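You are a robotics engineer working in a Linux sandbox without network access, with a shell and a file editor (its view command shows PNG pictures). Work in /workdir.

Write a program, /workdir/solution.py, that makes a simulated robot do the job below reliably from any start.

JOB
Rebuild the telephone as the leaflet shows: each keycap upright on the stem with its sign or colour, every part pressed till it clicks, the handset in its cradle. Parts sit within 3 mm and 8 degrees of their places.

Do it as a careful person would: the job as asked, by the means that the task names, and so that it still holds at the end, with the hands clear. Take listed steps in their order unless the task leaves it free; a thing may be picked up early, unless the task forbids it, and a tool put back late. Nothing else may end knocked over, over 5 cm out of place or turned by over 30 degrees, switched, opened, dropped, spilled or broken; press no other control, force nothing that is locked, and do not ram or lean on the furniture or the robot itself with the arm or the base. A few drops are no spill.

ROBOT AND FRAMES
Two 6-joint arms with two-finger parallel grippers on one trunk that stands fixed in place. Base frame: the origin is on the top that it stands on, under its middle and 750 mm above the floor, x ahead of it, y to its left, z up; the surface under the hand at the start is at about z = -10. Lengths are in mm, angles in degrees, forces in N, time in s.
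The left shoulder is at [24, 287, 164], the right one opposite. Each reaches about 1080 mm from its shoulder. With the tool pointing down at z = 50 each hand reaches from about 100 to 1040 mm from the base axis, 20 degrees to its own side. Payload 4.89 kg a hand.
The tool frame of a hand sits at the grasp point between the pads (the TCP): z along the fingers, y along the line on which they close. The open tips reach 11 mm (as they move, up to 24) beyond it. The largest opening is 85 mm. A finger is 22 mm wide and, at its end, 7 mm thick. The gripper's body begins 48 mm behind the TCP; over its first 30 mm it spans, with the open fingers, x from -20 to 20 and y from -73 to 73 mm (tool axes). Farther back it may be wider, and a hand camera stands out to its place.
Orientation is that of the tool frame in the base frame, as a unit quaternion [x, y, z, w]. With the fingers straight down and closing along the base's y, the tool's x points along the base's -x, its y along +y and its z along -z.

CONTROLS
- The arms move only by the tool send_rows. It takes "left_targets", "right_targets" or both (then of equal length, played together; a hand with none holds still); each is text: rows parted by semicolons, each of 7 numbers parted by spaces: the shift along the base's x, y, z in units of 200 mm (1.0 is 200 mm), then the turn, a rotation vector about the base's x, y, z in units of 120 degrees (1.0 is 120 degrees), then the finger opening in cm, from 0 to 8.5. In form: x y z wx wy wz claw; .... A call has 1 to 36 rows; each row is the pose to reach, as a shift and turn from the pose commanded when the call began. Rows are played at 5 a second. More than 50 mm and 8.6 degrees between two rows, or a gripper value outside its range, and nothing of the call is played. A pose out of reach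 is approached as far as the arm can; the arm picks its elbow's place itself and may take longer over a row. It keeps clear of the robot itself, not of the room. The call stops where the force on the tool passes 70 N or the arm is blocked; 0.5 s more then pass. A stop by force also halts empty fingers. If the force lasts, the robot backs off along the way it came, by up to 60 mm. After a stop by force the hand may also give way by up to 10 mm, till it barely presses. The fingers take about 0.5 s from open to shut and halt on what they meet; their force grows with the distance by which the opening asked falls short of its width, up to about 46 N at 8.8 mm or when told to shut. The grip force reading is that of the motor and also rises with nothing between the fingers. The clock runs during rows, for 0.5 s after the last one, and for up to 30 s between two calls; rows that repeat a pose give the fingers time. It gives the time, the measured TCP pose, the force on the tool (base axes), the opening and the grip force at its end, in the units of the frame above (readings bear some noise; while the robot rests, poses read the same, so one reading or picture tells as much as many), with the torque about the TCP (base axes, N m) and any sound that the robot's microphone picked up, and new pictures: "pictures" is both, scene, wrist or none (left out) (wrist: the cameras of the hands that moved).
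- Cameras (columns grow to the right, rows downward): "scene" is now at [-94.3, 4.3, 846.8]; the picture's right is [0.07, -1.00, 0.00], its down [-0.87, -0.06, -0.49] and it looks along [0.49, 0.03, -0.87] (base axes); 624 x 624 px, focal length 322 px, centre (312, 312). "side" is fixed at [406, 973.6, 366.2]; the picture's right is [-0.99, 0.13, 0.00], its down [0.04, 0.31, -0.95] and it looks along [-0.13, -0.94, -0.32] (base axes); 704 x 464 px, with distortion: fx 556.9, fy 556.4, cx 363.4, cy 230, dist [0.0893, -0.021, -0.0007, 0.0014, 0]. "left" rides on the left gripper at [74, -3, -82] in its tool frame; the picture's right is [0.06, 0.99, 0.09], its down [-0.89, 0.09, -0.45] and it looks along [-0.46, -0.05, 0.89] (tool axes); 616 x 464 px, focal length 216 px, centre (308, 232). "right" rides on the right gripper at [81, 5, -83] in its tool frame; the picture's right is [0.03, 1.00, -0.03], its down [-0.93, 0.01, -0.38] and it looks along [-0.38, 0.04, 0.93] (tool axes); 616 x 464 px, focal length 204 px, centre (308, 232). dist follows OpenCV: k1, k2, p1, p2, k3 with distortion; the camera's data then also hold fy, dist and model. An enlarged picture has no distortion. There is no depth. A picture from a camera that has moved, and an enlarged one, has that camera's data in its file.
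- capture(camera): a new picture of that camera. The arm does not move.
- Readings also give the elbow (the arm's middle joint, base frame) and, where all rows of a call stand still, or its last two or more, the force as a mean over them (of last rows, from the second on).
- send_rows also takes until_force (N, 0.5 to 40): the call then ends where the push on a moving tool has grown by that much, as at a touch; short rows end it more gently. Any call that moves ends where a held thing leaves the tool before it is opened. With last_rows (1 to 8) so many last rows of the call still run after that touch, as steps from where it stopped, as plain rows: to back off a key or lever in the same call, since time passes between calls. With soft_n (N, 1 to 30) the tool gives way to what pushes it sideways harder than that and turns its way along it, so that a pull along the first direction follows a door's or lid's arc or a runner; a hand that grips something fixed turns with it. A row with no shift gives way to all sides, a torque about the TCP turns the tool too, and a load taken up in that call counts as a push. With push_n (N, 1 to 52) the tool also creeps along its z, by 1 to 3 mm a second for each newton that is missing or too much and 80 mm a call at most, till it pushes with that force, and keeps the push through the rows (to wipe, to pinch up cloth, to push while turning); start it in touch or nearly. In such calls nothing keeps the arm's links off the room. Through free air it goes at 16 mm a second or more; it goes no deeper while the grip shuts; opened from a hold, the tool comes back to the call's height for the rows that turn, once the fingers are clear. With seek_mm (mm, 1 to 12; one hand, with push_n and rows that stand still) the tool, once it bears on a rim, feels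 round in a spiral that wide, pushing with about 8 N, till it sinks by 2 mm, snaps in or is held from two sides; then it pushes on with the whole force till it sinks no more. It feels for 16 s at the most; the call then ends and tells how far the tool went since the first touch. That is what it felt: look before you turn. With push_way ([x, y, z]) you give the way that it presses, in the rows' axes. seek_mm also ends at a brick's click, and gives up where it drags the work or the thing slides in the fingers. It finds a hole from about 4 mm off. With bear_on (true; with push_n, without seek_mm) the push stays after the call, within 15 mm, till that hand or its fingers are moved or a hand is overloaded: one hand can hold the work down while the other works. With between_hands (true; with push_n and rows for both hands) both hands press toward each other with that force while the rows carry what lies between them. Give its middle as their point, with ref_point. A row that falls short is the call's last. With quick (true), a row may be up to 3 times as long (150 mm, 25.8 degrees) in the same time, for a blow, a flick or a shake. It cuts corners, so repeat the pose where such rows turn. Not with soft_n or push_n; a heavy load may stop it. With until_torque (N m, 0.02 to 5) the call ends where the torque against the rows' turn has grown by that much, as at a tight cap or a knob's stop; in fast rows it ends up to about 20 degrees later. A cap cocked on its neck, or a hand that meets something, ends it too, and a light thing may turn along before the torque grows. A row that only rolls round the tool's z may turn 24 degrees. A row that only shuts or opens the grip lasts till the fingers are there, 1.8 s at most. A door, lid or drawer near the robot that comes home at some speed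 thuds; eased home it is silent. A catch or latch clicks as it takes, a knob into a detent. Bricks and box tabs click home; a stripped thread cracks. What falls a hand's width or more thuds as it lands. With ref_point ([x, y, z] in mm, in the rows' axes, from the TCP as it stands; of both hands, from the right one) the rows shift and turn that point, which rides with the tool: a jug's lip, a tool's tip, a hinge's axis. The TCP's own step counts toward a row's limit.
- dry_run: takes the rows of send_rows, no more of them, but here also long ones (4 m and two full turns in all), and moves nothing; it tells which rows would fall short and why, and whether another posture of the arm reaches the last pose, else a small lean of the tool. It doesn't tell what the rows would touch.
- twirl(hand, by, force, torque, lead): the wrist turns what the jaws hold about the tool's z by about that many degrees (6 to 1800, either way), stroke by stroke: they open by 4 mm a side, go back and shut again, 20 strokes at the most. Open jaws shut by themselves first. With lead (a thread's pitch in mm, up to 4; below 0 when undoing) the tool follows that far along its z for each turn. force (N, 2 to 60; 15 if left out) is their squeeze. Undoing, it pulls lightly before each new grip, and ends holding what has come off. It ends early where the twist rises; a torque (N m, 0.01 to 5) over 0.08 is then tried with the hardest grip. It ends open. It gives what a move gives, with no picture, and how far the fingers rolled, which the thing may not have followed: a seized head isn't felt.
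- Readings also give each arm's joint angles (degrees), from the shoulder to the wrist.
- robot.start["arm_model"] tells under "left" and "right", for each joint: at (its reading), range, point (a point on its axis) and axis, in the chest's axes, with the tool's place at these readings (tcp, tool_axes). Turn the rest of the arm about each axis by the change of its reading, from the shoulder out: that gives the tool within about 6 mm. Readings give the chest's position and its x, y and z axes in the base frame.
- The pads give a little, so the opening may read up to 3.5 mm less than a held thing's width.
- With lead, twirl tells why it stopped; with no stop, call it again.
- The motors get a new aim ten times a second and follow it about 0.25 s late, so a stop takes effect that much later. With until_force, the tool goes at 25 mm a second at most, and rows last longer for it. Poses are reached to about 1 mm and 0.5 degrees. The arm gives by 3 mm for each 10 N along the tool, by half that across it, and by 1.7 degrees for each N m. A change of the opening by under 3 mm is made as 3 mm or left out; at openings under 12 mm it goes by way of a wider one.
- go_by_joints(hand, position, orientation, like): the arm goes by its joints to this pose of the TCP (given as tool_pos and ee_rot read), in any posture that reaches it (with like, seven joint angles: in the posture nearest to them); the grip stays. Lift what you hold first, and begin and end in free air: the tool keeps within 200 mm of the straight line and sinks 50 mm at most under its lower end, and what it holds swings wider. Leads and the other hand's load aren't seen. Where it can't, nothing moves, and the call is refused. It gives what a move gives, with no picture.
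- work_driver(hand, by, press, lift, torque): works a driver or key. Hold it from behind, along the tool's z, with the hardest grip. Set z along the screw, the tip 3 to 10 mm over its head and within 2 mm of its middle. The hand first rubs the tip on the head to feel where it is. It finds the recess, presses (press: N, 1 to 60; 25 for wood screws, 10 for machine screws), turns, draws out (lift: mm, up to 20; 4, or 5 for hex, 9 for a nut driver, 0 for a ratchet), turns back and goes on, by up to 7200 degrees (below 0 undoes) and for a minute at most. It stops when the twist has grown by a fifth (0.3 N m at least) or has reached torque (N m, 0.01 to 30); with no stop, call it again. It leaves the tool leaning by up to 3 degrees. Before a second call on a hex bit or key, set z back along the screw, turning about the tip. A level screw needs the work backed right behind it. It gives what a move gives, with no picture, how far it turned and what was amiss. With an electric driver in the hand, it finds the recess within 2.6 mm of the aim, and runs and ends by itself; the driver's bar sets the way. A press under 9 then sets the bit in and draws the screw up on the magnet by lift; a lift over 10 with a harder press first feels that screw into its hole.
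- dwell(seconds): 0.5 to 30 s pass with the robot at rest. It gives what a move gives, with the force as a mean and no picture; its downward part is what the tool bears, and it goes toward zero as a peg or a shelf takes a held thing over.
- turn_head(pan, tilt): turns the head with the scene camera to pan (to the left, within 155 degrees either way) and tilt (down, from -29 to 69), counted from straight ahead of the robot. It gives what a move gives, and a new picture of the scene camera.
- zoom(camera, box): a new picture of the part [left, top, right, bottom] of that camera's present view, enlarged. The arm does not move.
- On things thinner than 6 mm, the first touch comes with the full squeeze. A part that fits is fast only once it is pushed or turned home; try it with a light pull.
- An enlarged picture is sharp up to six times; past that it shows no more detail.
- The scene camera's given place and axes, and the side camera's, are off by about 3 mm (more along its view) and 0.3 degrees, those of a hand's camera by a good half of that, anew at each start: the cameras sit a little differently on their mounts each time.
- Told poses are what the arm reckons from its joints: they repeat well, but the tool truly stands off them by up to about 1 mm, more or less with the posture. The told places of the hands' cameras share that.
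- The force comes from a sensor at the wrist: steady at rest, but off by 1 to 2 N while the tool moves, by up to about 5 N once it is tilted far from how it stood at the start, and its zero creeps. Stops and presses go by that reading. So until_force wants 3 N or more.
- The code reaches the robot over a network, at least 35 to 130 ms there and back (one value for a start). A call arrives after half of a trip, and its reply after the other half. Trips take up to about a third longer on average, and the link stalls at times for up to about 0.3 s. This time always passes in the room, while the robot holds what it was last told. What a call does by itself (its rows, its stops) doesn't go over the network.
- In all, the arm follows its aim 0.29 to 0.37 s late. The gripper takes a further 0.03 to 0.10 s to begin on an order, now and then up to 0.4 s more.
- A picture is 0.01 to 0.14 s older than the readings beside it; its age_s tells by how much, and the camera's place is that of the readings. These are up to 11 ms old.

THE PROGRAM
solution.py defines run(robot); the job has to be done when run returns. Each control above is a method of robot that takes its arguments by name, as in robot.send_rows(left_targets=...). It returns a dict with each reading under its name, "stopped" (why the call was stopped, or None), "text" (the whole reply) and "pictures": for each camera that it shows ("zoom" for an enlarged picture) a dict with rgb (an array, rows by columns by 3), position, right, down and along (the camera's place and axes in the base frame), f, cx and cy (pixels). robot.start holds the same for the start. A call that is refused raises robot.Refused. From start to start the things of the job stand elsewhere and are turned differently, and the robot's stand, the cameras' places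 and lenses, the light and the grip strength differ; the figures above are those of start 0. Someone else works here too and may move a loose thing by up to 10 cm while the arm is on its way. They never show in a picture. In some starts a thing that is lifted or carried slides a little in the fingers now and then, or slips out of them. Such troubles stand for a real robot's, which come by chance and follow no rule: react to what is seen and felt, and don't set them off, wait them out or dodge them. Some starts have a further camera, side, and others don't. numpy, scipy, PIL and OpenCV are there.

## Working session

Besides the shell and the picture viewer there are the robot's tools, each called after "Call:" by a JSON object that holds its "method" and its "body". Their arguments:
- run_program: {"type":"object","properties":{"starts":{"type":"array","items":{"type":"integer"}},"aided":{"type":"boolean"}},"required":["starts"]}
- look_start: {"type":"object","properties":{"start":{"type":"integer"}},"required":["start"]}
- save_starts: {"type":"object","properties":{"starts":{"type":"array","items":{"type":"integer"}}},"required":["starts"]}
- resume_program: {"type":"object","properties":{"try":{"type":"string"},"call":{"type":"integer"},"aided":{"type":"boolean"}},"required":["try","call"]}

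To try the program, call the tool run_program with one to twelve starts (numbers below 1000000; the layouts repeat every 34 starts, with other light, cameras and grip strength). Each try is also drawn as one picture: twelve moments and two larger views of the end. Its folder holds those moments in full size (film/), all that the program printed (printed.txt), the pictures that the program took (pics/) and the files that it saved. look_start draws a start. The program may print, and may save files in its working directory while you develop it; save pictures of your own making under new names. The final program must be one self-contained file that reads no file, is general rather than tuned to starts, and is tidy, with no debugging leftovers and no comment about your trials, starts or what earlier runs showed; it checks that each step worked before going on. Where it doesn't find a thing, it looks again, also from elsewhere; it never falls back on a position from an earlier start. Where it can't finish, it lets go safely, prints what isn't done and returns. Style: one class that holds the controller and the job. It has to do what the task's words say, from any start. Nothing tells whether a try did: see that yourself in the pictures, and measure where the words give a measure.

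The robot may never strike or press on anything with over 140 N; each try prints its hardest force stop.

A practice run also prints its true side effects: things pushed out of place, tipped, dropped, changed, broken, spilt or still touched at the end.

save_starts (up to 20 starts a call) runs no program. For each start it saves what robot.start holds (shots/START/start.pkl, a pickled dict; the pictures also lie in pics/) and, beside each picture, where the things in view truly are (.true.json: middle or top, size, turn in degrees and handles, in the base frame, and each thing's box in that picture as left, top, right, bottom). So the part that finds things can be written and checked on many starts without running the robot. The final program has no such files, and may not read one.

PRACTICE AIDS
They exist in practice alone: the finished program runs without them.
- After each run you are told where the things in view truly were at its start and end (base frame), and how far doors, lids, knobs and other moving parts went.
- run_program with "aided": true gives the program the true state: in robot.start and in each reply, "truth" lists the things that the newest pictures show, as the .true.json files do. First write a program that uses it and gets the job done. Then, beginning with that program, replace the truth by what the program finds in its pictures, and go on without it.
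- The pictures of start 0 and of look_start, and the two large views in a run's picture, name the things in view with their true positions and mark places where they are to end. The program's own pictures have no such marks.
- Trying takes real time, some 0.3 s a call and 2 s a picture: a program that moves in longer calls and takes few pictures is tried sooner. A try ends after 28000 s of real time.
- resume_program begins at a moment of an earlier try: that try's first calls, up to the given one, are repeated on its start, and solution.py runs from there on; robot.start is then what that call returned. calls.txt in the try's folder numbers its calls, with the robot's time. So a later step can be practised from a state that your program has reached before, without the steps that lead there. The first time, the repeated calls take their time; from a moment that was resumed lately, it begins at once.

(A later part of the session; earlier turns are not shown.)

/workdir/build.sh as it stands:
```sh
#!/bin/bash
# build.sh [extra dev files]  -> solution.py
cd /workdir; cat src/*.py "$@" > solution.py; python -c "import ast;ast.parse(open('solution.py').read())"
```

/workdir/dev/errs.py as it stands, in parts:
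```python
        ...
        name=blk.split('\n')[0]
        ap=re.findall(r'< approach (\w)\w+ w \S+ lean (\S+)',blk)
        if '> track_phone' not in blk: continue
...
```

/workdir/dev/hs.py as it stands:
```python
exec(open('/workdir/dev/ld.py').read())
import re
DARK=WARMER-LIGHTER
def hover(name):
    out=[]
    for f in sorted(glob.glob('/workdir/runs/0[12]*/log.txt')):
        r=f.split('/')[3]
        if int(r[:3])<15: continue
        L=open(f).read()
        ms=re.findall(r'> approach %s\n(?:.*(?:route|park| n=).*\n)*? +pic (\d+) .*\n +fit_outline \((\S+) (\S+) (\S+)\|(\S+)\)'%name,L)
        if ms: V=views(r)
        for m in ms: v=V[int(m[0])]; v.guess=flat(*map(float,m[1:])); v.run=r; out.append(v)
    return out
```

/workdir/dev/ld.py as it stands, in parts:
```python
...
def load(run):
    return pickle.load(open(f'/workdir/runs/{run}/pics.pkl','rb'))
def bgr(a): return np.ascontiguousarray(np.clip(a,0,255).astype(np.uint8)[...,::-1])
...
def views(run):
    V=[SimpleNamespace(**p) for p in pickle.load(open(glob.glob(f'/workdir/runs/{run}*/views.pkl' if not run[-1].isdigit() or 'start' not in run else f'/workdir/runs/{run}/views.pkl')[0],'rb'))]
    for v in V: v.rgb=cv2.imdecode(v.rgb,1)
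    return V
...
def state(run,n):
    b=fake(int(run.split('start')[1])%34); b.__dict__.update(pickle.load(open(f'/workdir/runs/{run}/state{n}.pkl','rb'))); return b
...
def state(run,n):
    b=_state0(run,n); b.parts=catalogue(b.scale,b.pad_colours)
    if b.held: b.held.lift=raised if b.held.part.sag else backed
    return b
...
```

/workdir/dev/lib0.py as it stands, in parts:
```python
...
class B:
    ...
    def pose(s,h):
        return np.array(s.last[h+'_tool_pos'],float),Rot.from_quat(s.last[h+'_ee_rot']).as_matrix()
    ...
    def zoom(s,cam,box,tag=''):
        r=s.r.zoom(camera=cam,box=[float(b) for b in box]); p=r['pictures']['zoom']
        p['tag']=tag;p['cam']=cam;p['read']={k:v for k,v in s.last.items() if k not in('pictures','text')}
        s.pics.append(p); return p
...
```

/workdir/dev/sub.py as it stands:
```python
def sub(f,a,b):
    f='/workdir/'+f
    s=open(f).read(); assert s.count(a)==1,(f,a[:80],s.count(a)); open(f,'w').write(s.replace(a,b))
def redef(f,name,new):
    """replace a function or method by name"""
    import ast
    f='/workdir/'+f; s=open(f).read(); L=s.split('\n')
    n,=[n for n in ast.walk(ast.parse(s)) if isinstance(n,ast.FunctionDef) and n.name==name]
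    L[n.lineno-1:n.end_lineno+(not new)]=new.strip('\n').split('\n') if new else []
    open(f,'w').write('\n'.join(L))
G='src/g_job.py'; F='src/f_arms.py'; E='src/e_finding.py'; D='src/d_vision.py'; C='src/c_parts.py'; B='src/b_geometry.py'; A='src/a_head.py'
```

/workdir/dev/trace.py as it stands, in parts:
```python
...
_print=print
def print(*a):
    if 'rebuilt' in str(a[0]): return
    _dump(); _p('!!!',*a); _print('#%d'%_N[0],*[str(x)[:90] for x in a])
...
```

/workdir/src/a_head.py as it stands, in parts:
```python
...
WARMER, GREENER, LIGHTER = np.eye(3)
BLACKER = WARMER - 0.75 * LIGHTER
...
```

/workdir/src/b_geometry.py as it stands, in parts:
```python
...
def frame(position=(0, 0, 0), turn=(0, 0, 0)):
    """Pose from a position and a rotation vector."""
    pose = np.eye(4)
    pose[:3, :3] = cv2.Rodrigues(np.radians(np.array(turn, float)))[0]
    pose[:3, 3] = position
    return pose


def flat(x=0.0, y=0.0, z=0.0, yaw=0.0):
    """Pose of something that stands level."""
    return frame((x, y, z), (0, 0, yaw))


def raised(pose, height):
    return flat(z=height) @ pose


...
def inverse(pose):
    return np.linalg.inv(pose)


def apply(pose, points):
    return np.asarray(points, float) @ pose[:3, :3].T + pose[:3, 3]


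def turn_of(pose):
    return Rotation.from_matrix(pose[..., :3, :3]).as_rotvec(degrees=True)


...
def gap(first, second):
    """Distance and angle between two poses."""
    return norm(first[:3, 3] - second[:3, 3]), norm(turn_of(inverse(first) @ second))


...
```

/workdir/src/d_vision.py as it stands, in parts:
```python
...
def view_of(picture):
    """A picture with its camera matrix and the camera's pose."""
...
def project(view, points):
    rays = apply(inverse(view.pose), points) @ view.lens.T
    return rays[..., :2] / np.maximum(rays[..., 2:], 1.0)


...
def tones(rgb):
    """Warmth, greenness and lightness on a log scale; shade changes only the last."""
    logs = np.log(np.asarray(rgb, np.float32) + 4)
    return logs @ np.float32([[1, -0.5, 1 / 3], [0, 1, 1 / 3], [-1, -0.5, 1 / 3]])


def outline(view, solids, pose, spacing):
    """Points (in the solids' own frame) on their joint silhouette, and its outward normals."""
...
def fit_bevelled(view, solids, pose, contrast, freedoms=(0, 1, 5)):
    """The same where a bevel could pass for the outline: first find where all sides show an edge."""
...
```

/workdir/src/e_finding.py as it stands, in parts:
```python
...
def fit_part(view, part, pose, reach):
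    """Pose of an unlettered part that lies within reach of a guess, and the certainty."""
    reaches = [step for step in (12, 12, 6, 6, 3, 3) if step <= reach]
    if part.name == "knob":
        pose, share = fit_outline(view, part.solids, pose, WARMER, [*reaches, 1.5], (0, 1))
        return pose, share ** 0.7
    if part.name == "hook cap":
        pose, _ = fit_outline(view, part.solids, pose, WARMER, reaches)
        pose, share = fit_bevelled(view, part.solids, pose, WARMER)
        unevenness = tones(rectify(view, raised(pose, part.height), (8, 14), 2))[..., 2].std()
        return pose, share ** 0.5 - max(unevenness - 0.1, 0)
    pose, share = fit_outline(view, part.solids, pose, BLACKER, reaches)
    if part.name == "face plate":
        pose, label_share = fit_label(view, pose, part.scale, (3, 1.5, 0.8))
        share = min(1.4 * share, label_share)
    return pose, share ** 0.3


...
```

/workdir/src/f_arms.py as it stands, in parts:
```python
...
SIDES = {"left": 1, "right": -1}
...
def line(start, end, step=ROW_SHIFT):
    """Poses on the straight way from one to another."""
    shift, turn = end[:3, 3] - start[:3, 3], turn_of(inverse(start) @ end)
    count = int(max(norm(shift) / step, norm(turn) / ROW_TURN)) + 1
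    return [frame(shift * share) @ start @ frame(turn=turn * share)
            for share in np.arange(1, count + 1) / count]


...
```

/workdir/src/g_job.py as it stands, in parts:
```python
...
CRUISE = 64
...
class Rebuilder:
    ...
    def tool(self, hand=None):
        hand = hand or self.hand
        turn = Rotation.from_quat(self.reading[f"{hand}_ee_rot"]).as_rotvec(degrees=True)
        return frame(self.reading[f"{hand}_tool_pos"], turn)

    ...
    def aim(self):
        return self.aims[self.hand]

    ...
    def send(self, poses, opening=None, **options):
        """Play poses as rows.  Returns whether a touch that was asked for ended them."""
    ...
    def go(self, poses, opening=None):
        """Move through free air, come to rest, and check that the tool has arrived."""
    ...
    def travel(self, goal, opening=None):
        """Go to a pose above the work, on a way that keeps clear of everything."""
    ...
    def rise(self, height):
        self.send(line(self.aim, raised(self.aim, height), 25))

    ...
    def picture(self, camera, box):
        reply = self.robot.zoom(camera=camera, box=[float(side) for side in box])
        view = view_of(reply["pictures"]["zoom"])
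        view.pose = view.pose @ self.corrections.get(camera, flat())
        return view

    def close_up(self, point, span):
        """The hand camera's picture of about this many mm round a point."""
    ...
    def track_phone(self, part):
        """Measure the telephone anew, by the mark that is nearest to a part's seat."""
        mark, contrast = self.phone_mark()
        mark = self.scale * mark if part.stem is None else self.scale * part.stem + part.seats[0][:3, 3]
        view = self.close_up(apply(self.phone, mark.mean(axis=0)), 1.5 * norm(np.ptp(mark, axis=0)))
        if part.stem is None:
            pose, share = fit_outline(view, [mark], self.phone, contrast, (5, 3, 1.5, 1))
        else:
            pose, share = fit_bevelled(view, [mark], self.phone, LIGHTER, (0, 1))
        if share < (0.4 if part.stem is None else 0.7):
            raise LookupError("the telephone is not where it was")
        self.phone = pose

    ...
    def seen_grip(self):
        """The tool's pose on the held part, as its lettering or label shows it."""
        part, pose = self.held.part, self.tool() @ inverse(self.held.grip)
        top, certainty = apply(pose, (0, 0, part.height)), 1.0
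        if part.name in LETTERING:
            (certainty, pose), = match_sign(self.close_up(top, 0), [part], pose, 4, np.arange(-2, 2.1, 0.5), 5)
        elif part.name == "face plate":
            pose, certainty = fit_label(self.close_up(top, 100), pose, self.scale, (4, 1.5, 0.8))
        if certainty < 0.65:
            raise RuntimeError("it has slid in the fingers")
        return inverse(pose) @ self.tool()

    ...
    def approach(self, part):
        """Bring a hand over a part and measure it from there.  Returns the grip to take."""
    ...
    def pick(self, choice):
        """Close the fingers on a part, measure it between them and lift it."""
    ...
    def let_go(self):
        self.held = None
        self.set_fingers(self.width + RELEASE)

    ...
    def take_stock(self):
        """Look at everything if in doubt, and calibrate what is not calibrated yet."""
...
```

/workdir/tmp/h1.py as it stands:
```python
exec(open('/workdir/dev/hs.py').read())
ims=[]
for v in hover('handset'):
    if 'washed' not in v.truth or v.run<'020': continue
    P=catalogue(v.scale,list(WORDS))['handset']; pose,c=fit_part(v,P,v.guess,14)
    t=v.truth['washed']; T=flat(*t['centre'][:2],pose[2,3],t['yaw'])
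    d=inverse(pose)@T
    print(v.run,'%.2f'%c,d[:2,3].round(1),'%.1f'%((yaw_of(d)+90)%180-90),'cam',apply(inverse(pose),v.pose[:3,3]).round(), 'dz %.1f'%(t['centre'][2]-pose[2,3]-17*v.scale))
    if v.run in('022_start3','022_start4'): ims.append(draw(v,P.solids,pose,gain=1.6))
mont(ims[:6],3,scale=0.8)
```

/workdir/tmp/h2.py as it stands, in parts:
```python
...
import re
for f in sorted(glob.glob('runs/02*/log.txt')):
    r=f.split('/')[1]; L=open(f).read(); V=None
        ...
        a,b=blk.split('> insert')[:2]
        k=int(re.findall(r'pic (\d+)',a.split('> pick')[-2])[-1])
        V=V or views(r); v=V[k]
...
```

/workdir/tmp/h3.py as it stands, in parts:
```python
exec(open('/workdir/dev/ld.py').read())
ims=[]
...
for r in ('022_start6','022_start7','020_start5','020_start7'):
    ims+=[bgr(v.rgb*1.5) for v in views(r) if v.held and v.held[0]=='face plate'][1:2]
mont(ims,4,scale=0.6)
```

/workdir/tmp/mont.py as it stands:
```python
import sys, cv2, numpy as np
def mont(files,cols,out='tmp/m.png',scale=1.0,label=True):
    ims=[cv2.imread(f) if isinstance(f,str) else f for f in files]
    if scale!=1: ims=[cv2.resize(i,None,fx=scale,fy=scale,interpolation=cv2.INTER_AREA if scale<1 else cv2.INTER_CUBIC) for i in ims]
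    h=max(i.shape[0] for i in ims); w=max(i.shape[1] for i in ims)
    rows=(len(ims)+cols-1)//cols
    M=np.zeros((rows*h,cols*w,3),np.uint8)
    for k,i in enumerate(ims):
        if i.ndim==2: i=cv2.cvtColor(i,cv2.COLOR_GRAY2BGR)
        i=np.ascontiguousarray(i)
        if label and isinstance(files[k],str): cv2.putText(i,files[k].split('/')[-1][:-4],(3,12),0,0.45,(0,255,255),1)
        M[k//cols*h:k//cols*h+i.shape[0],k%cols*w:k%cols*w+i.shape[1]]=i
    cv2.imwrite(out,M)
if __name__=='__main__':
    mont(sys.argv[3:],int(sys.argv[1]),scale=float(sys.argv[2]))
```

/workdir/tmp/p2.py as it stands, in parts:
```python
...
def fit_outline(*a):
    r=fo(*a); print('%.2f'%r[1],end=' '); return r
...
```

View /workdir/tmp/m.png

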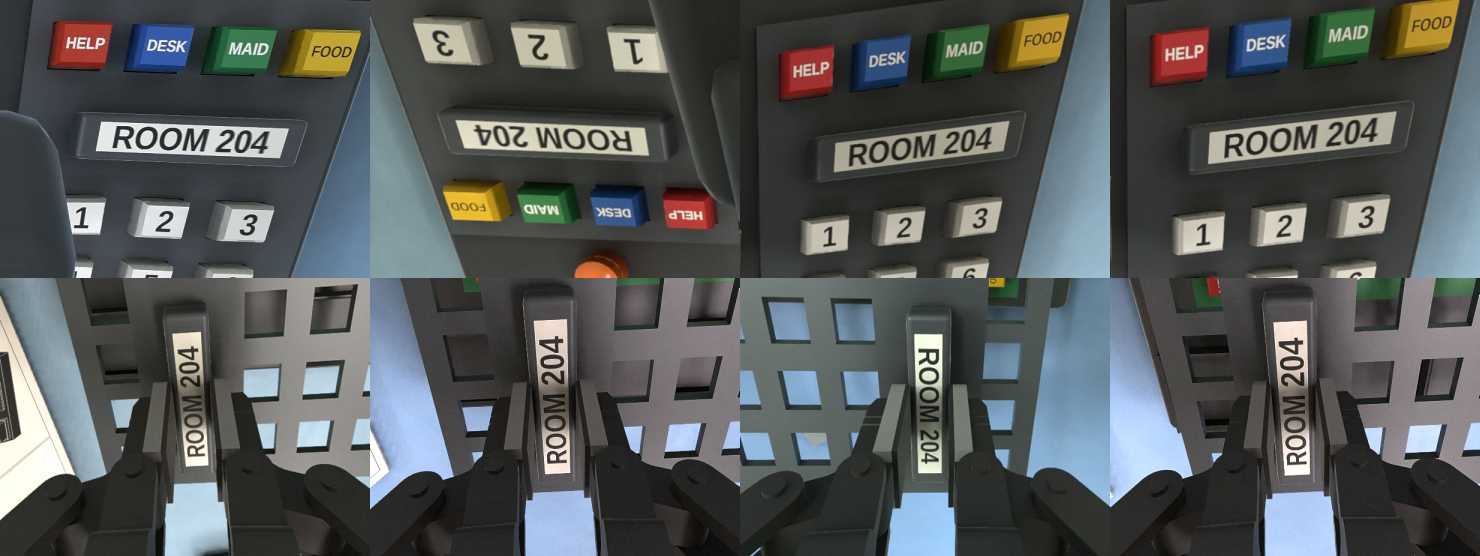

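```bash
cd /workdir && cat > tmp/h4.py <<'E'
exec(open('/workdir/dev/ld.py').read())
import re
ims=[]
for f in sorted(glob.glob('runs/02*/log.txt')):
    r=f.split('/')[1]; L=open(f).read(); V=None
    for blk in L.split('> mount ')[1:]:
        if 'has slid' not in blk: continue
        a=blk.split('!!!')[0]; nm=blk.split('\n')[0]
        k=int(re.findall(r'pic (\d+)',a)[-1]); V=V or views(r)
        print(r,nm,re.findall(r' w (\S+)',a.split('> pick')[-1])[1:],re.findall(r'lean (\S+)',a)[-1],'turn %.0f'%gap(V[k].tool,V[k-1].tool)[1],V[k-1].tool[:2,3].round())
        if nm!='face plate':
            im=np.hstack([bgr(V[j].rgb[:,120:-120]) for j in(k-1,k)]); cv2.putText(im,r,(2,30),0,1,(0,255,255),2); ims.append(im)
mont(ims,4,scale=0.5)
E
python tmp/h4.py
```

```text
020_start3 MAID ['13.1', '13.1', '13.1'] -0 turn 159 [506. -88.]
020_start4 # ['18.9', '18.9', '18.9', '18.9'] -15 turn 97 [140.  19.]
020_start5 face plate ['15.1', '15.1', '15.1'] -0 turn 20 [ 278. -291.]
020_start7 face plate ['17.0', '17.0', '17.0', '17.0'] -0 turn 166 [ 306. -468.]
021_start10 * ['18.4', '18.4', '18.4'] -0 turn 78 [ 306. -310.]
021_start15 3 ['18.1', '18.1', '18.1'] -0 turn 1 [247. 258.]
022_start6 face plate ['14.8', '14.8', '14.8', '14.8'] -0 turn 177 [ 361. -405.]
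022_start7 1 ['19.2', '19.2', '19.2'] -0 turn 63 [298. 184.]
022_start7 0 ['19.2', '19.2', '19.2'] -0 turn 143 [132. 230.]
022_start7 8 ['19.2', '19.2', '19.2'] -15 turn 1 [115. -66.]
022_start7 face plate ['17.0', '17.0', '17.0', '17.0'] -0 turn 164 [ 306. -469.]
```

View /workdir/tmp/m.png

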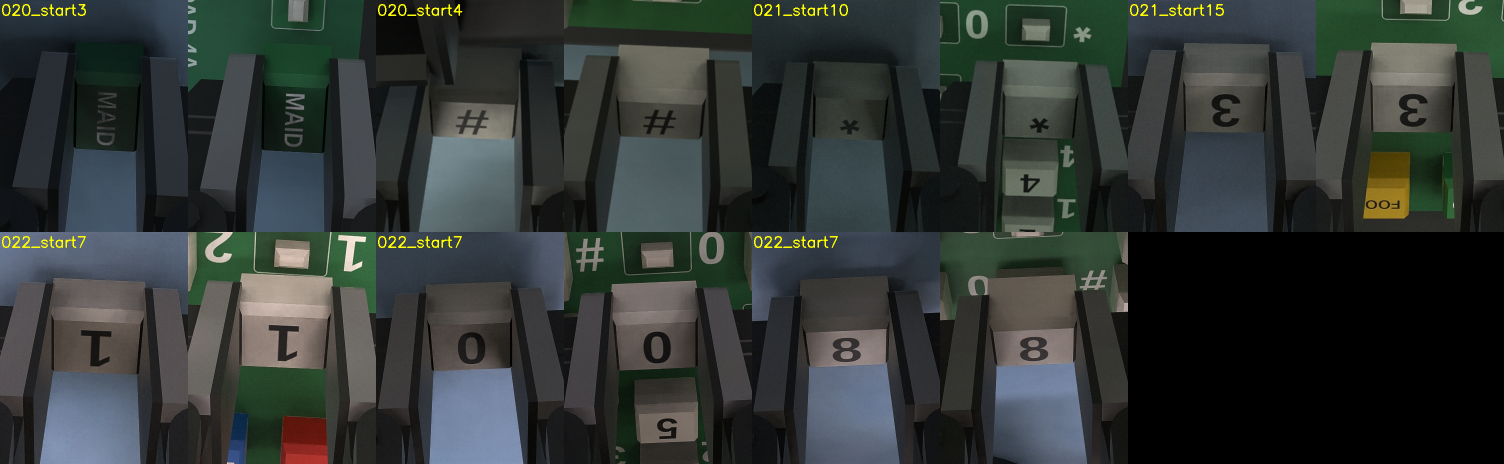

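```bash
cd /workdir && cat > tmp/h5.py <<'E'
exec(open('/workdir/dev/ld.py').read())
for r in ('022_start7','022_start17'):
  V=views(r)
  for h in SIDES:
    M=np.array([inverse(v.tool)@v.pose for v in V[12:] if v.hand==h])
    T=np.array([inverse(m)[:3,3] for m in M])
    print(r,h,len(M),T.std(0),abs(T-np.median(T,0)).max(0),turn_of(inverse(M[0])@M).std(0))
E
python tmp/h5.py; grep "< seen_grip" runs/022_start7/log.txt | sed 's/.*seen_grip //' | head -24 | paste - -; cat runs/022_start7/pics/$(ls runs/022_start7/pics | grep zoom.json | sed -n 40p) | head -c 700; sed -n 100,103p runs/022_start7/calls.txt | cut -c1-300
```

```text
022_start7 left 54 [0.19 0.14 0.16] [0.43 0.42 0.4 ] [0.07 0.08 0.06]
022_start7 right 31 [0.23 0.19 0.18] [0.5  0.53 0.49] [0.06 0.09 0.05]
022_start17 left 36 [0.12 0.17 0.17] [0.36 0.32 0.31] [0.05 0.05 0.05]
022_start17 right 42 [0.15 0.17 0.17] [0.41 0.41 0.41] [0.04 0.05 0.06]
(-0.3 -0.1 28.5|-0.0) d0.3	(-0.0 -0.0 28.5|-0.0) d0.3
(0.4 0.4 28.7|-179.5) d0.4	(0.3 0.5 28.7|-179.5) d0.2
(0.4 0.7 29.0|180.0) d0.7	(0.2 0.4 29.0|180.0) d0.3
(-9.1 0.4 28.9|180.0) d0.5	(-8.9 0.3 29.0|180.0) d0.2
(0.0 0.1 29.0|-90.0) d0.4	(0.4 -0.0 29.0|-90.0) d0.4
(-0.1 0.3 28.9|89.5) d0.3	(-0.0 0.4 28.9|89.0) d0.1
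(-0.2 0.1 29.3|-89.0) d0.3	(0.9 0.0 29.3|-89.0) d1.0
(-0.1 -0.1 28.4|-90.0) d0.2	(0.3 -0.2 28.4|-89.5) d0.4
(-0.0 0.2 28.5|90.0) d0.3	(0.3 0.3 28.5|90.5) d0.3
(-0.8 -0.2 29.1|-88.5) d0.9	(-1.3 0.0 29.1|-88.5) d0.5
(0.4 -0.0 28.4|90.0) d0.2	(0.2 0.3 28.4|90.0) d0.3
(0.1 0.6 29.5|90.0) d0.7	(0.2 0.9 29.5|90.5) d0.3
{"position": [373.8, 66.0, 170.8], "right": [0.9986, 0.0515, -0.0063], "down": [0.0477, -0.8646, 0.5002], "along": [0.0203, -0.4999, -0.8659], "f": 250.1, "cx": 367.8, "cy": 193.3, "age_s": 0.034}100 141.4 s send_rows
101 142.7 s send_rows
102 145.5 s send_rows
103 145.6 s zoom
```

```bash
cd /workdir && cat > dev/t_probe3.py <<'E'

def _main(b):
    r=b.robot
    for k,(d,yaw) in enumerate(((( -100,0,0),0),((0,150,0),60),((0,-150,30),-60),((-60,0,-30),0))):
        b.go(line(b.aim,flat(*d)@b.aim@flat(yaw=yaw)))
        T=b.tool(); out=[]
        for j in range(4):
            z=r.zoom(camera='left',box=[250,200,350,275])
            if k==j==0: _print(list(z), z['text'][:300])
            c=view_of(z['pictures']['zoom']).pose@inverse(b.mounts['left'])
            out.append('c'+str((inverse(T)@c)[:3,3]))
            if j>=1:
                b.reading.update(r.dwell(seconds=0.5)); out.append('t'+str((inverse(T)@b.tool())[:3,3]))
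        _print(*out)
E
./build.sh dev/trace.py dev/t_probe3.py
```

```text
(no output)
```

Call:
{"method": "run_program", "body": {"starts": [0], "aided": true}}

```text
start 0: the program ran to its end; ended at 22 s after 32 calls; force stops 0; side effects: none; picture: runs/023_start0/film.png
truly, at the start (base frame, mm): telephone base middle [316.0, 115.0, 10.0], turned -87.0 degrees; washed handset middle [453.0, 411.0, 7.0], turned -177.0 degrees; one keycap middle [259.0, 357.0, -3.0], turned 57.0 degrees; two keycap middle [171.0, 416.0, -3.0], turned -175.0 degrees; three keycap middle [411.0, -35.0, -3.0], turned -83.0 degrees; four keycap middle [196.0, 345.0, -3.0], turned 63.0 degrees; five keycap middle [179.0, 114.0, -3.0], turned -23.0 degrees; six keycap middle [467.0, -46.0, -3.0], turned -5.0 degrees; seven keycap middle [279.0, -202.0, -3.0], turned 145.0 degrees; eight keycap middle [138.0, 22.0, -3.0], turned -39.0 degrees; nine keycap middle [284.0, 315.0, -3.0], turned -89.0 degrees; star keycap middle [151.0, 288.0, -3.0], turned 52.0 degrees; zero keycap middle [267.0, -29.0, -3.0], turned -37.0 degrees; hash keycap middle [330.0, 447.0, -3.0], turned 140.0 degrees; help keycap middle [224.0, -44.0, -3.0], turned -146.0 degrees; reception keycap middle [96.0, 242.0, -3.0], turned -123.0 degrees
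truly, at the end (base frame, mm): telephone base middle [316.0, 115.0, 10.0], turned -87.0 degrees; washed handset middle [453.0, 411.0, 7.0], turned -177.0 degrees; one keycap middle [259.0, 357.0, -3.0], turned 57.0 degrees; two keycap middle [171.0, 416.0, -3.0], turned -175.0 degrees; three keycap middle [411.0, -35.0, -3.0], turned -83.0 degrees; four keycap middle [196.0, 345.0, -3.0], turned 63.0 degrees; five keycap middle [179.0, 114.0, -3.0], turned -23.0 degrees; six keycap middle [467.0, -46.0, -3.0], turned -5.0 degrees; seven keycap middle [279.0, -202.0, -3.0], turned 145.0 degrees; eight keycap middle [138.0, 22.0, -3.0], turned -39.0 degrees; nine keycap middle [284.0, 315.0, -3.0], turned -89.0 degrees; star keycap middle [151.0, 288.0, -3.0], turned 52.0 degrees; zero keycap middle [267.0, -29.0, -3.0], turned -37.0 degrees; hash keycap middle [330.0, 447.0, -3.0], turned 140.0 degrees; help keycap middle [224.0, -44.0, -3.0], turned -146.0 degrees; reception keycap middle [96.0, 242.0, -3.0], turned -123.0 degrees
['stopped', 'text', '6.16 times; it has an f, cx and cy of its own', 'truth', 'pictures'] 6.16 times; it has an f, cx and cy of its own
c[ 0.1  -0.06 -0.3 ] c[ 0.1  -0.06 -0.3 ] t[-0.2  0.   0. ] c[ 0.   -0.06 -0.3 ] t[-0.1  0.   0. ] c[ 0.   -0.06 -0.3 ] t[-0.1  0.   0. ]
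c[-0.02 -0.09 -0.15] c[-0.01 -0.08 -0.14] t[-0.09 -0.05  0.1 ] c[-0.04 -0.2  -0.14] t[-0.05  0.09 -0.  ] c[-0.04 -0.2  -0.14] t[-0.05  0.09 -0.  ]
c[-0.12 -0.03 -0.72] c[-0.12 -0.04 -0.72] t[ 0.   0.1 -0.1] c[-0.13  0.04 -0.73] t[ 0.   0.1 -0.1] c[-0.13  0.04 -0.73] t[ 0.   0.1 -0.1]
c[ 0.15 -0.1  -0.54] c[ 0.16 -0.1  -0.54] t[0. 0. 0.] c[ 0.07 -0.19 -0.52] t[0. 0. 0.] c[ 0.07 -0.19 -0.52] t[0. 0. 0.]
seated 0 t=22 real=16 cpu=1
```

```bash
cd /workdir && cat > tmp/e.py <<'E'
exec(open('dev/sub.py').read())
sub(G,"""        view.pose = view.pose @ self.corrections.get(camera, flat())
""","""        if camera in SIDES:
            view.pose = self.tool() @ self.mounts[camera]
        view.pose = view.pose @ self.corrections.get(camera, flat())
""")
redef(D,'fit_bevelled','''
def align(view, solids, pose, contrast, reach):
    """Shift a silhouette to where all its sides show an edge, so that no inner edge misleads a fit."""
    points, normals = outline(view, solids, pose, 4)
    shifts = reach * np.mgrid[-1:1:49j, -1:1:49j, :1].reshape(3, -1).T
    pixels = project(view, apply(pose, points + shifts[:, None]))
    inner, outer = (tones(cv2.remap(view.rgb, np.float32(pixels + step * normals), None, cv2.INTER_LINEAR,
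                                    borderMode=cv2.BORDER_REPLICATE)) for step in (-2.5, 2.5))
    votes = np.arcsinh((inner - outer) @ contrast / 0.1).sum(axis=1)
    return pose @ frame(shifts[votes.argmax()])
''')
sub(E,"        pose, share = fit_bevelled(view, part.solids, pose, WARMER)\n","""        pose = align(view, part.solids, pose, WARMER, 6)
        pose, share = fit_outline(view, part.solids, pose, WARMER, (0.8, 0.6))
""")
sub(E,"""    pose, share = fit_outline(view, part.solids, pose, BLACKER, reaches)
""","""    pose, _ = fit_outline(view, part.solids, pose, BLACKER, reaches)
    pose = align(view, part.solids, pose, BLACKER, 30)
    pose, share = fit_outline(view, part.solids, pose, BLACKER, (3, 3))
""")
sub(G,"""            pose, share = fit_bevelled(view, [mark], self.phone, LIGHTER, (0, 1))
""","""            pose = align(view, [mark], self.phone, LIGHTER, 6)
            pose, share = fit_outline(view, [mark], pose, LIGHTER, (0.8, 0.6), (0, 1))
""")
E
python tmp/e.py; python tmp/h1.py | grep "start[34] "; cat > dev/t_tilt.py <<'E'

def _main(b):
    b.take_stock()
    for name in ('face plate','handset'):
      for k in range(3):
        part=b.parts[name]
        try:
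            c=b.approach(part); place=b.loose[name]; b.pick(c)
            def shot(t):
                b._in='tilt %s %d'%(t,k); b.close_up(b.tool()[:3,3],1e4)
            shot('lift')
            grip=b.held.grip; top=b.aim
            b.travel(raised(b.phone@b.held.seat@flat(*-part.aside*grip[:2,0])@grip,CRUISE+part.sag-32)); shot('seat')
            b.travel(top); shot('back')
            b.send(line(b.aim,raised(place@grip,-1),5),until_force=12); b.let_go(); b.loose[name]=place; b.rise(CRUISE)
        except b.mishaps as e: print(e); break
E
./build.sh dev/trace.py dev/t_tilt.py
```

```text
020_start3 0.96 [-0.3  0.4] 0.4 cam [ -1. -82. 188.] dz -0.7
020_start3 1.00 [0.2 0.1] -0.2 cam [ -0.  93. 189.] dz -0.7
020_start3 1.00 [-0.3 -0.1] -0.1 cam [ -1.  82. 188.] dz -0.7
020_start3 1.00 [-0.2  0.7] -0.5 cam [ -1. -81. 189.] dz -0.7
020_start4 0.95 [0.  1.1] -0.5 cam [ -2. -81. 187.] dz 0.6
020_start4 0.96 [0.1 0.9] -0.5 cam [ -2. -81. 187.] dz 0.6
022_start3 0.96 [-0.5  0.5] 0.4 cam [ -1. -80. 188.] dz -0.8
022_start3 0.99 [ 0.3 -0.2] -0.0 cam [ -1. -68. 188.] dz -0.8
022_start3 0.99 [-0.3  0.4] -0.2 cam [ -0. -91. 164.] dz -0.8
022_start3 0.99 [-0.1  0.6] 0.3 cam [  1. -59. 183.] dz -0.8
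022_start3 0.99 [-0.   0.7] 0.2 cam [  1. -62. 184.] dz -0.8
022_start4 0.95 [-0.2  0.7] -0.3 cam [ -2. -79. 188.] dz -0.0
022_start4 0.97 [-0.4  0.9] -0.1 cam [ -5. -82. 188.] dz -0.0
```

Call:
{"method": "run_program", "body": {"starts": [3,7], "aided": true}}

```text
start 3: the program ran to its end; ended at 192 s after 125 calls; force stops 0; side effects: none; picture: runs/024_start3/film.png
truly, at the start (base frame, mm): telephone base middle [322.0, 10.0, 15.0], turned -95.0 degrees; washed handset middle [233.0, 432.0, 12.0], turned -65.0 degrees; one keycap middle [281.0, -230.0, 2.0], turned -86.0 degrees; two keycap middle [454.0, -244.0, 2.0], turned -18.0 degrees; three keycap middle [328.0, 150.0, 2.0], turned -174.0 degrees; four keycap middle [231.0, -127.0, 2.0], turned 85.0 degrees; five keycap middle [306.0, -157.0, 2.0], turned 20.0 degrees; six keycap middle [269.0, 164.0, 2.0], turned -162.0 degrees; seven keycap middle [113.0, -94.0, 2.0], turned -118.0 degrees; eight keycap middle [392.0, 293.0, 2.0], turned 47.0 degrees; nine keycap middle [174.0, -124.0, 2.0], turned 62.0 degrees; star keycap middle [127.0, 78.0, 2.0], turned -20.0 degrees; zero keycap middle [311.0, 203.0, 2.0], turned 47.0 degrees; hash keycap middle [227.0, 302.0, 2.0], turned -86.0 degrees; help keycap middle [149.0, 246.0, 2.0], turned -42.0 degrees; reception keycap middle [135.0, -46.0, 2.0], turned -111.0 degrees
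truly, at the end (base frame, mm): telephone base middle [322.0, 10.0, 15.0], turned -95.0 degrees; washed handset middle [249.0, 437.0, 12.0], turned -64.0 degrees; one keycap middle [281.0, -230.0, 2.0], turned -86.0 degrees; two keycap middle [454.0, -244.0, 2.0], turned -18.0 degrees; three keycap middle [328.0, 150.0, 2.0], turned -174.0 degrees; four keycap middle [231.0, -127.0, 2.0], turned 85.0 degrees; five keycap middle [306.0, -157.0, 2.0], turned 20.0 degrees; six keycap middle [269.0, 164.0, 2.0], turned -162.0 degrees; seven keycap middle [113.0, -94.0, 2.0], turned -118.0 degrees; eight keycap middle [392.0, 293.0, 2.0], turned 47.0 degrees; nine keycap middle [174.0, -124.0, 2.0], turned 62.0 degrees; star keycap middle [127.0, 78.0, 2.0], turned -20.0 degrees; zero keycap middle [311.0, 203.0, 2.0], turned 47.0 degrees; hash keycap middle [227.0, 302.0, 2.0], turned -86.0 degrees; help keycap middle [149.0, 246.0, 2.0], turned -42.0 degrees; reception keycap middle [135.0, -46.0, 2.0], turned -111.0 degrees
seated 0 t=192 real=134 cpu=8

start 7: the program ran to its end; ended at 223 s after 124 calls; force stops 0; side effects: none; picture: runs/024_start7/film.png
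truly, at the start (base frame, mm): telephone base middle [312.0, -13.0, 15.0], turned -90.0 degrees; washed handset middle [241.0, 355.0, 12.0], turned -10.0 degrees; one keycap middle [298.0, 185.0, 1.0], turned -152.0 degrees; two keycap middle [247.0, -277.0, 1.0], turned 174.0 degrees; three keycap middle [439.0, 161.0, 1.0], turned 53.0 degrees; four keycap middle [208.0, 200.0, 1.0], turned 107.0 degrees; five keycap middle [94.0, -244.0, 1.0], turned -41.0 degrees; six keycap middle [137.0, -221.0, 1.0], turned -8.0 degrees; seven keycap middle [323.0, 387.0, 1.0], turned 94.0 degrees; eight keycap middle [112.0, -66.0, 1.0], turned -89.0 degrees; nine keycap middle [339.0, -238.0, 1.0], turned 132.0 degrees; star keycap middle [323.0, 236.0, 1.0], turned 61.0 degrees; zero keycap middle [132.0, 230.0, 1.0], turned 51.0 degrees; hash keycap middle [455.0, -165.0, 1.0], turned 159.0 degrees; help keycap middle [97.0, 107.0, 1.0], turned 167.0 degrees; reception keycap middle [29.0, 106.0, 1.0], turned -140.0 degrees
truly, at the end (base frame, mm): telephone base middle [312.0, -13.0, 15.0], turned -90.0 degrees; washed handset middle [241.0, 357.0, 12.0], turned -9.0 degrees; one keycap middle [298.0, 185.0, 1.0], turned -152.0 degrees; two keycap middle [247.0, -277.0, 1.0], turned 174.0 degrees; three keycap middle [439.0, 161.0, 1.0], turned 53.0 degrees; four keycap middle [208.0, 200.0, 1.0], turned 107.0 degrees; five keycap middle [94.0, -244.0, 1.0], turned -41.0 degrees; six keycap middle [137.0, -221.0, 1.0], turned -8.0 degrees; seven keycap middle [323.0, 387.0, 1.0], turned 94.0 degrees; eight keycap middle [112.0, -66.0, 1.0], turned -89.0 degrees; nine keycap middle [339.0, -238.0, 1.0], turned 132.0 degrees; star keycap middle [323.0, 236.0,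 1.0], turned 61.0 degrees; zero keycap middle [132.0, 230.0, 1.0], turned 51.0 degrees; hash keycap middle [455.0, -165.0, 1.0], turned 159.0 degrees; help keycap middle [97.0, 107.0, 1.0], turned 167.0 degrees; reception keycap middle [29.0, 106.0, 1.0], turned -140.0 degrees
seated 0 t=223 real=169 cpu=10
```

```bash
cd /workdir && cat > tmp/h6.py <<'E'
exec(open('/workdir/dev/ld.py').read())
ims=[]
for r in sys.argv[1:]:
    for v in views(r):
        if v.tag.startswith('tilt'):
            im=bgr(v.rgb[:,170:-170]*1.5); cv2.putText(im,v.tag[5:],(2,30),0,1,(0,255,255),2); ims.append(im)
mont(ims,9,scale=0.55)
E
python tmp/h6.py 024_start3 024_start7
```

```text
(no output)
```

View /workdir/tmp/m.png

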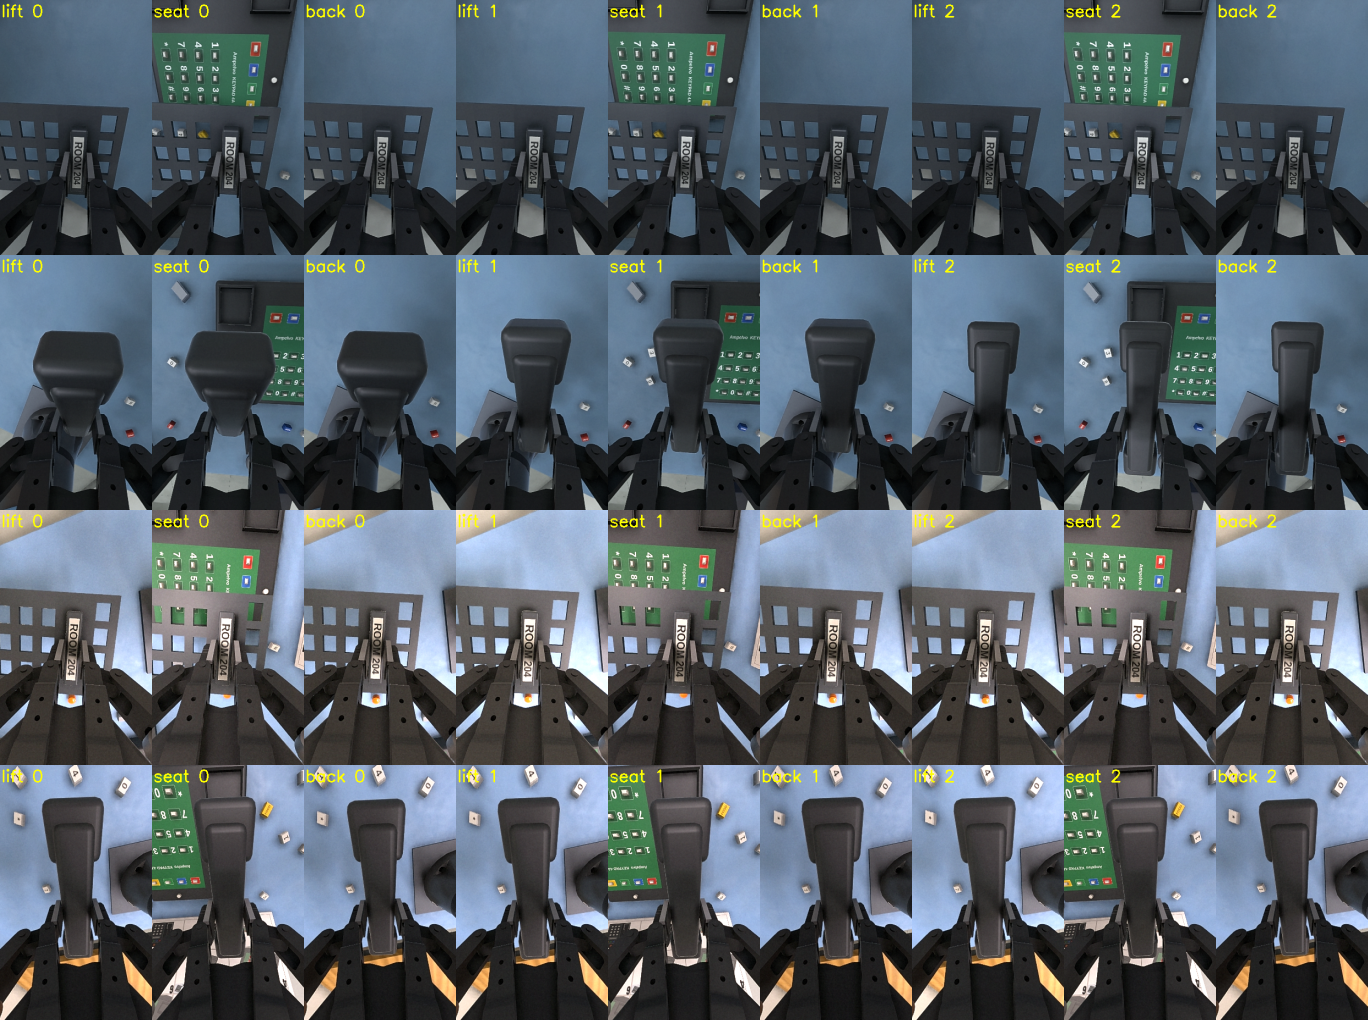

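```bash
cd /workdir && cat > tmp/h7.py <<'E'
exec(open('/workdir/dev/ld.py').read())
for s in (0,3):
    st=pickle.load(open(f'shots/{s}/start.pkl','rb')); m=st['arm_model']['left']
    print({k:(v if k!='joints' else [(j['at'],j['point'],j['axis']) for j in v][:3]) for k,v in m.items() if k!='tool_axes'} if isinstance(m,dict) else m[:3])
b=state('022_start3',359); print({k:v for k,v in b.reading.items() if k.startswith('left') and ('joint' in k or 'elbow' in k or 'pos' in k)})
ims=[]
V=[v for v in views('024_start7') if v.tag.startswith('tilt')]
for v in V[:3]: ims.append(cv2.resize(bgr(v.rgb[130:362,154:462]*1.5),None,fx=2,fy=2))
V=views('024_start3')
k=[i for i,v in enumerate(V) if v.held and v.held[0]=='handset']
for i in (k[0]-1,k[0],k[3]): ims.append(cv2.resize(bgr(V[i].rgb[200:432,124:432]*2.),None,fx=2,fy=2))
mont(ims,3,scale=0.8)
E
python tmp/h7.py
```

```text
{'at': [15.26, 7.55, 0.0, 97.24, 104.78, 89.99, 15.26], 'range': [[-170.0, 170.0], [-95.0, 112.0], [0.0, 0.0], [2.0, 164.0], [-66.0, 273.0], [-170.0, 170.0], [-175.0, 175.0]], 'point': [[60.0, 420.0, 0.0], [23.7, 286.9, 0.0], [23.7, 286.9, 0.0], [112.0, 398.6, 421.4], [477.7, 298.8, 321.3], [444.2, 176.3, 321.3], [540.7, 150.0, 221.3]], 'axis': [[0.0, 0.0, -1.0], [0.2632, 0.9648, 0.0], [0.0, 0.0, 0.0], [0.2632, 0.9648, 0.0], [-0.2632, -0.9648, 0.0], [0.9648, -0.2632, -0.0001], [0.0002, 0.0001, 1.0]], 'slides': [False, False, False, False, False, False, False], 'tcp': [540.7, 150.0, 79.2]}
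{'at': [15.72, 6.29, 0.0, 82.78, 89.06, 89.99, 15.71], 'range': [[-170.0, 170.0], [-95.0, 112.0], [0.0, 0.0], [2.0, 164.0], [-66.0, 273.0], [-170.0, 170.0], [-175.0, 175.0]], 'point': [[60.0, 420.0, 0.0], [22.6, 287.2, 0.0], [22.6, 287.2, 0.0], [102.9, 400.7, 422.5], [480.2, 294.5, 428.9], [445.8, 172.2, 428.9], [542.1, 145.1, 328.8]], 'axis': [[0.0, 0.0, -1.0], [0.2709, 0.9626, 0.0], [0.0, 0.0, 0.0], [0.2709, 0.9626, 0.0], [-0.2709, -0.9626, 0.0], [0.9626, -0.2709, -0.0001], [0.0001, 0.0001, 1.0]], 'slides': [False, False, False, False, False, False, False], 'tcp': [542.0, 145.1, 186.8]}
{'left_tool_pos': [-73.8, 174.9, 704.5], 'left_joint angles': [89.7, -2.0, 0.0, 26.0, 23.9, 89.7, -0.2], 'left_elbow': [53.0, 435.1, 589.1], "left joints allow a turn about the tool's z of": [170.0, -170.0]}
```

View /workdir/tmp/m.png

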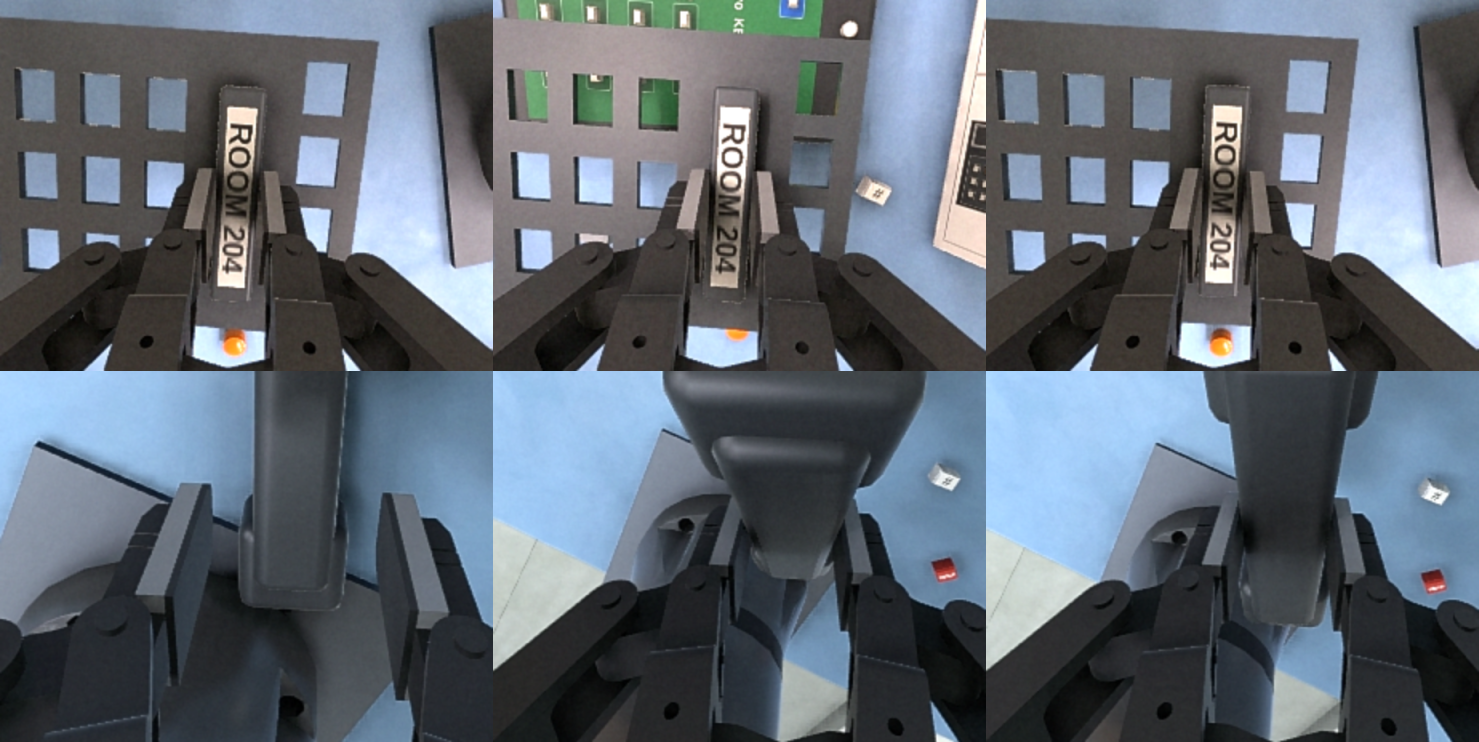

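```bash
cd /workdir && cat > dev/t_tilt2.py <<'E'

def _main(b):
    b.take_stock()
    name='handset'; part=b.parts[name]
    c=b.approach(part); place=b.loose[name]
    lift=c.lift; c.lift=lambda p,h: lift(p,h if h<50 else 3)
    b.pick(c)
    for k in range(14):
        b._in='tilt %d'%(3+9*k); b.close_up(b.tool()[:3,3],1e4)
        _print(3+9*k,b.reading[b.hand+'_wrist_force'],b.reading[b.hand+'_wrist_torque'],b.width)
        b.rise(9)
E
./build.sh dev/trace.py dev/t_tilt2.py; sed -n '/> mount face plate/,$p' runs/022_start7/log.txt | grep -v "> seen_grip\|> pick\|> appr\|< pick" | head -24 | cut -c1-110 | sed 's/^ *//'
```

```text
> mount face plate
#341 t=491.9 r n=20 [362.6, -317.5, 87.7] F [-0.1, -0.2, 0.2] w 25.9   
#342 t=496.1 r n=17 [307.4, -468.5, 88.9] F [-0.2, 0.5, 0.1] w 25.9   
pic 84 #343
fit_outline (306.5 -468.9 -6.1|74.0) d(-0.3 1.1 0.0|-0.1) 0.93
fit_outline (306.4 -468.7 -6.1|74.0) d(0.1 0.2 0.0|0.0) 1.00
< approach right w 17.2 lean -0 cost 21.2 direct True
#344 t=498.3 r n=6 [306.4, -468.8, 25.2] F [-0.5, 0.4, 0.7] w 25.9   
#345 t=499.7 r n=2 [306.3, -468.7, 25.2] F [0.0, -0.1, 0.7] w 17.0   
pic 85 #346
fit_outline (306.4 -468.9 -6.1|74.0) d(-0.1 -0.2 0.0|-0.1) 1.00
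< seen_grip (-0.1 0.2 31.3|0.1) d0.2
#347 t=501.7 r n=5 [305.9, -468.5, 144.9] F [0.1, 0.2, -1.2] w 17.0   
> insert
#348 t=506.6 r n=20 [397.6, -81.7, 144.8] F [-0.5, -0.8, -0.8] w 17.0   
#349 t=508.6 r n=6 [339.2, 25.6, 144.7] F [0.2, -0.1, -0.1] w 17.0   
pic 86 #350
fit_outline (339.1 23.0 113.4|-90.6) d(2.8 0.1 0.0|-0.8) 0.44
!!! face plate: it has slid in the fingers
> set_down
#351 t=511.2 r n=7 [410.6, 210.0, 144.8] F [-0.4, -0.6, -0.8] w 17.0   
#352 t=513.0 r n=5 [410.1, 209.9, 94.3] F [-0.4, 0.4, 0.0] w 17.0   
#353 t=519.1 r n=24 [410.6, 210.7, 30.0] F [-0.2, -0.5, 1.1] w 17.0  stopped in row 24 (right hand): the
#354 t=520.4 r n=2 [410.4, 210.7, 30.0] F [0.1, -1.1, 0.4] w 21.1   
```

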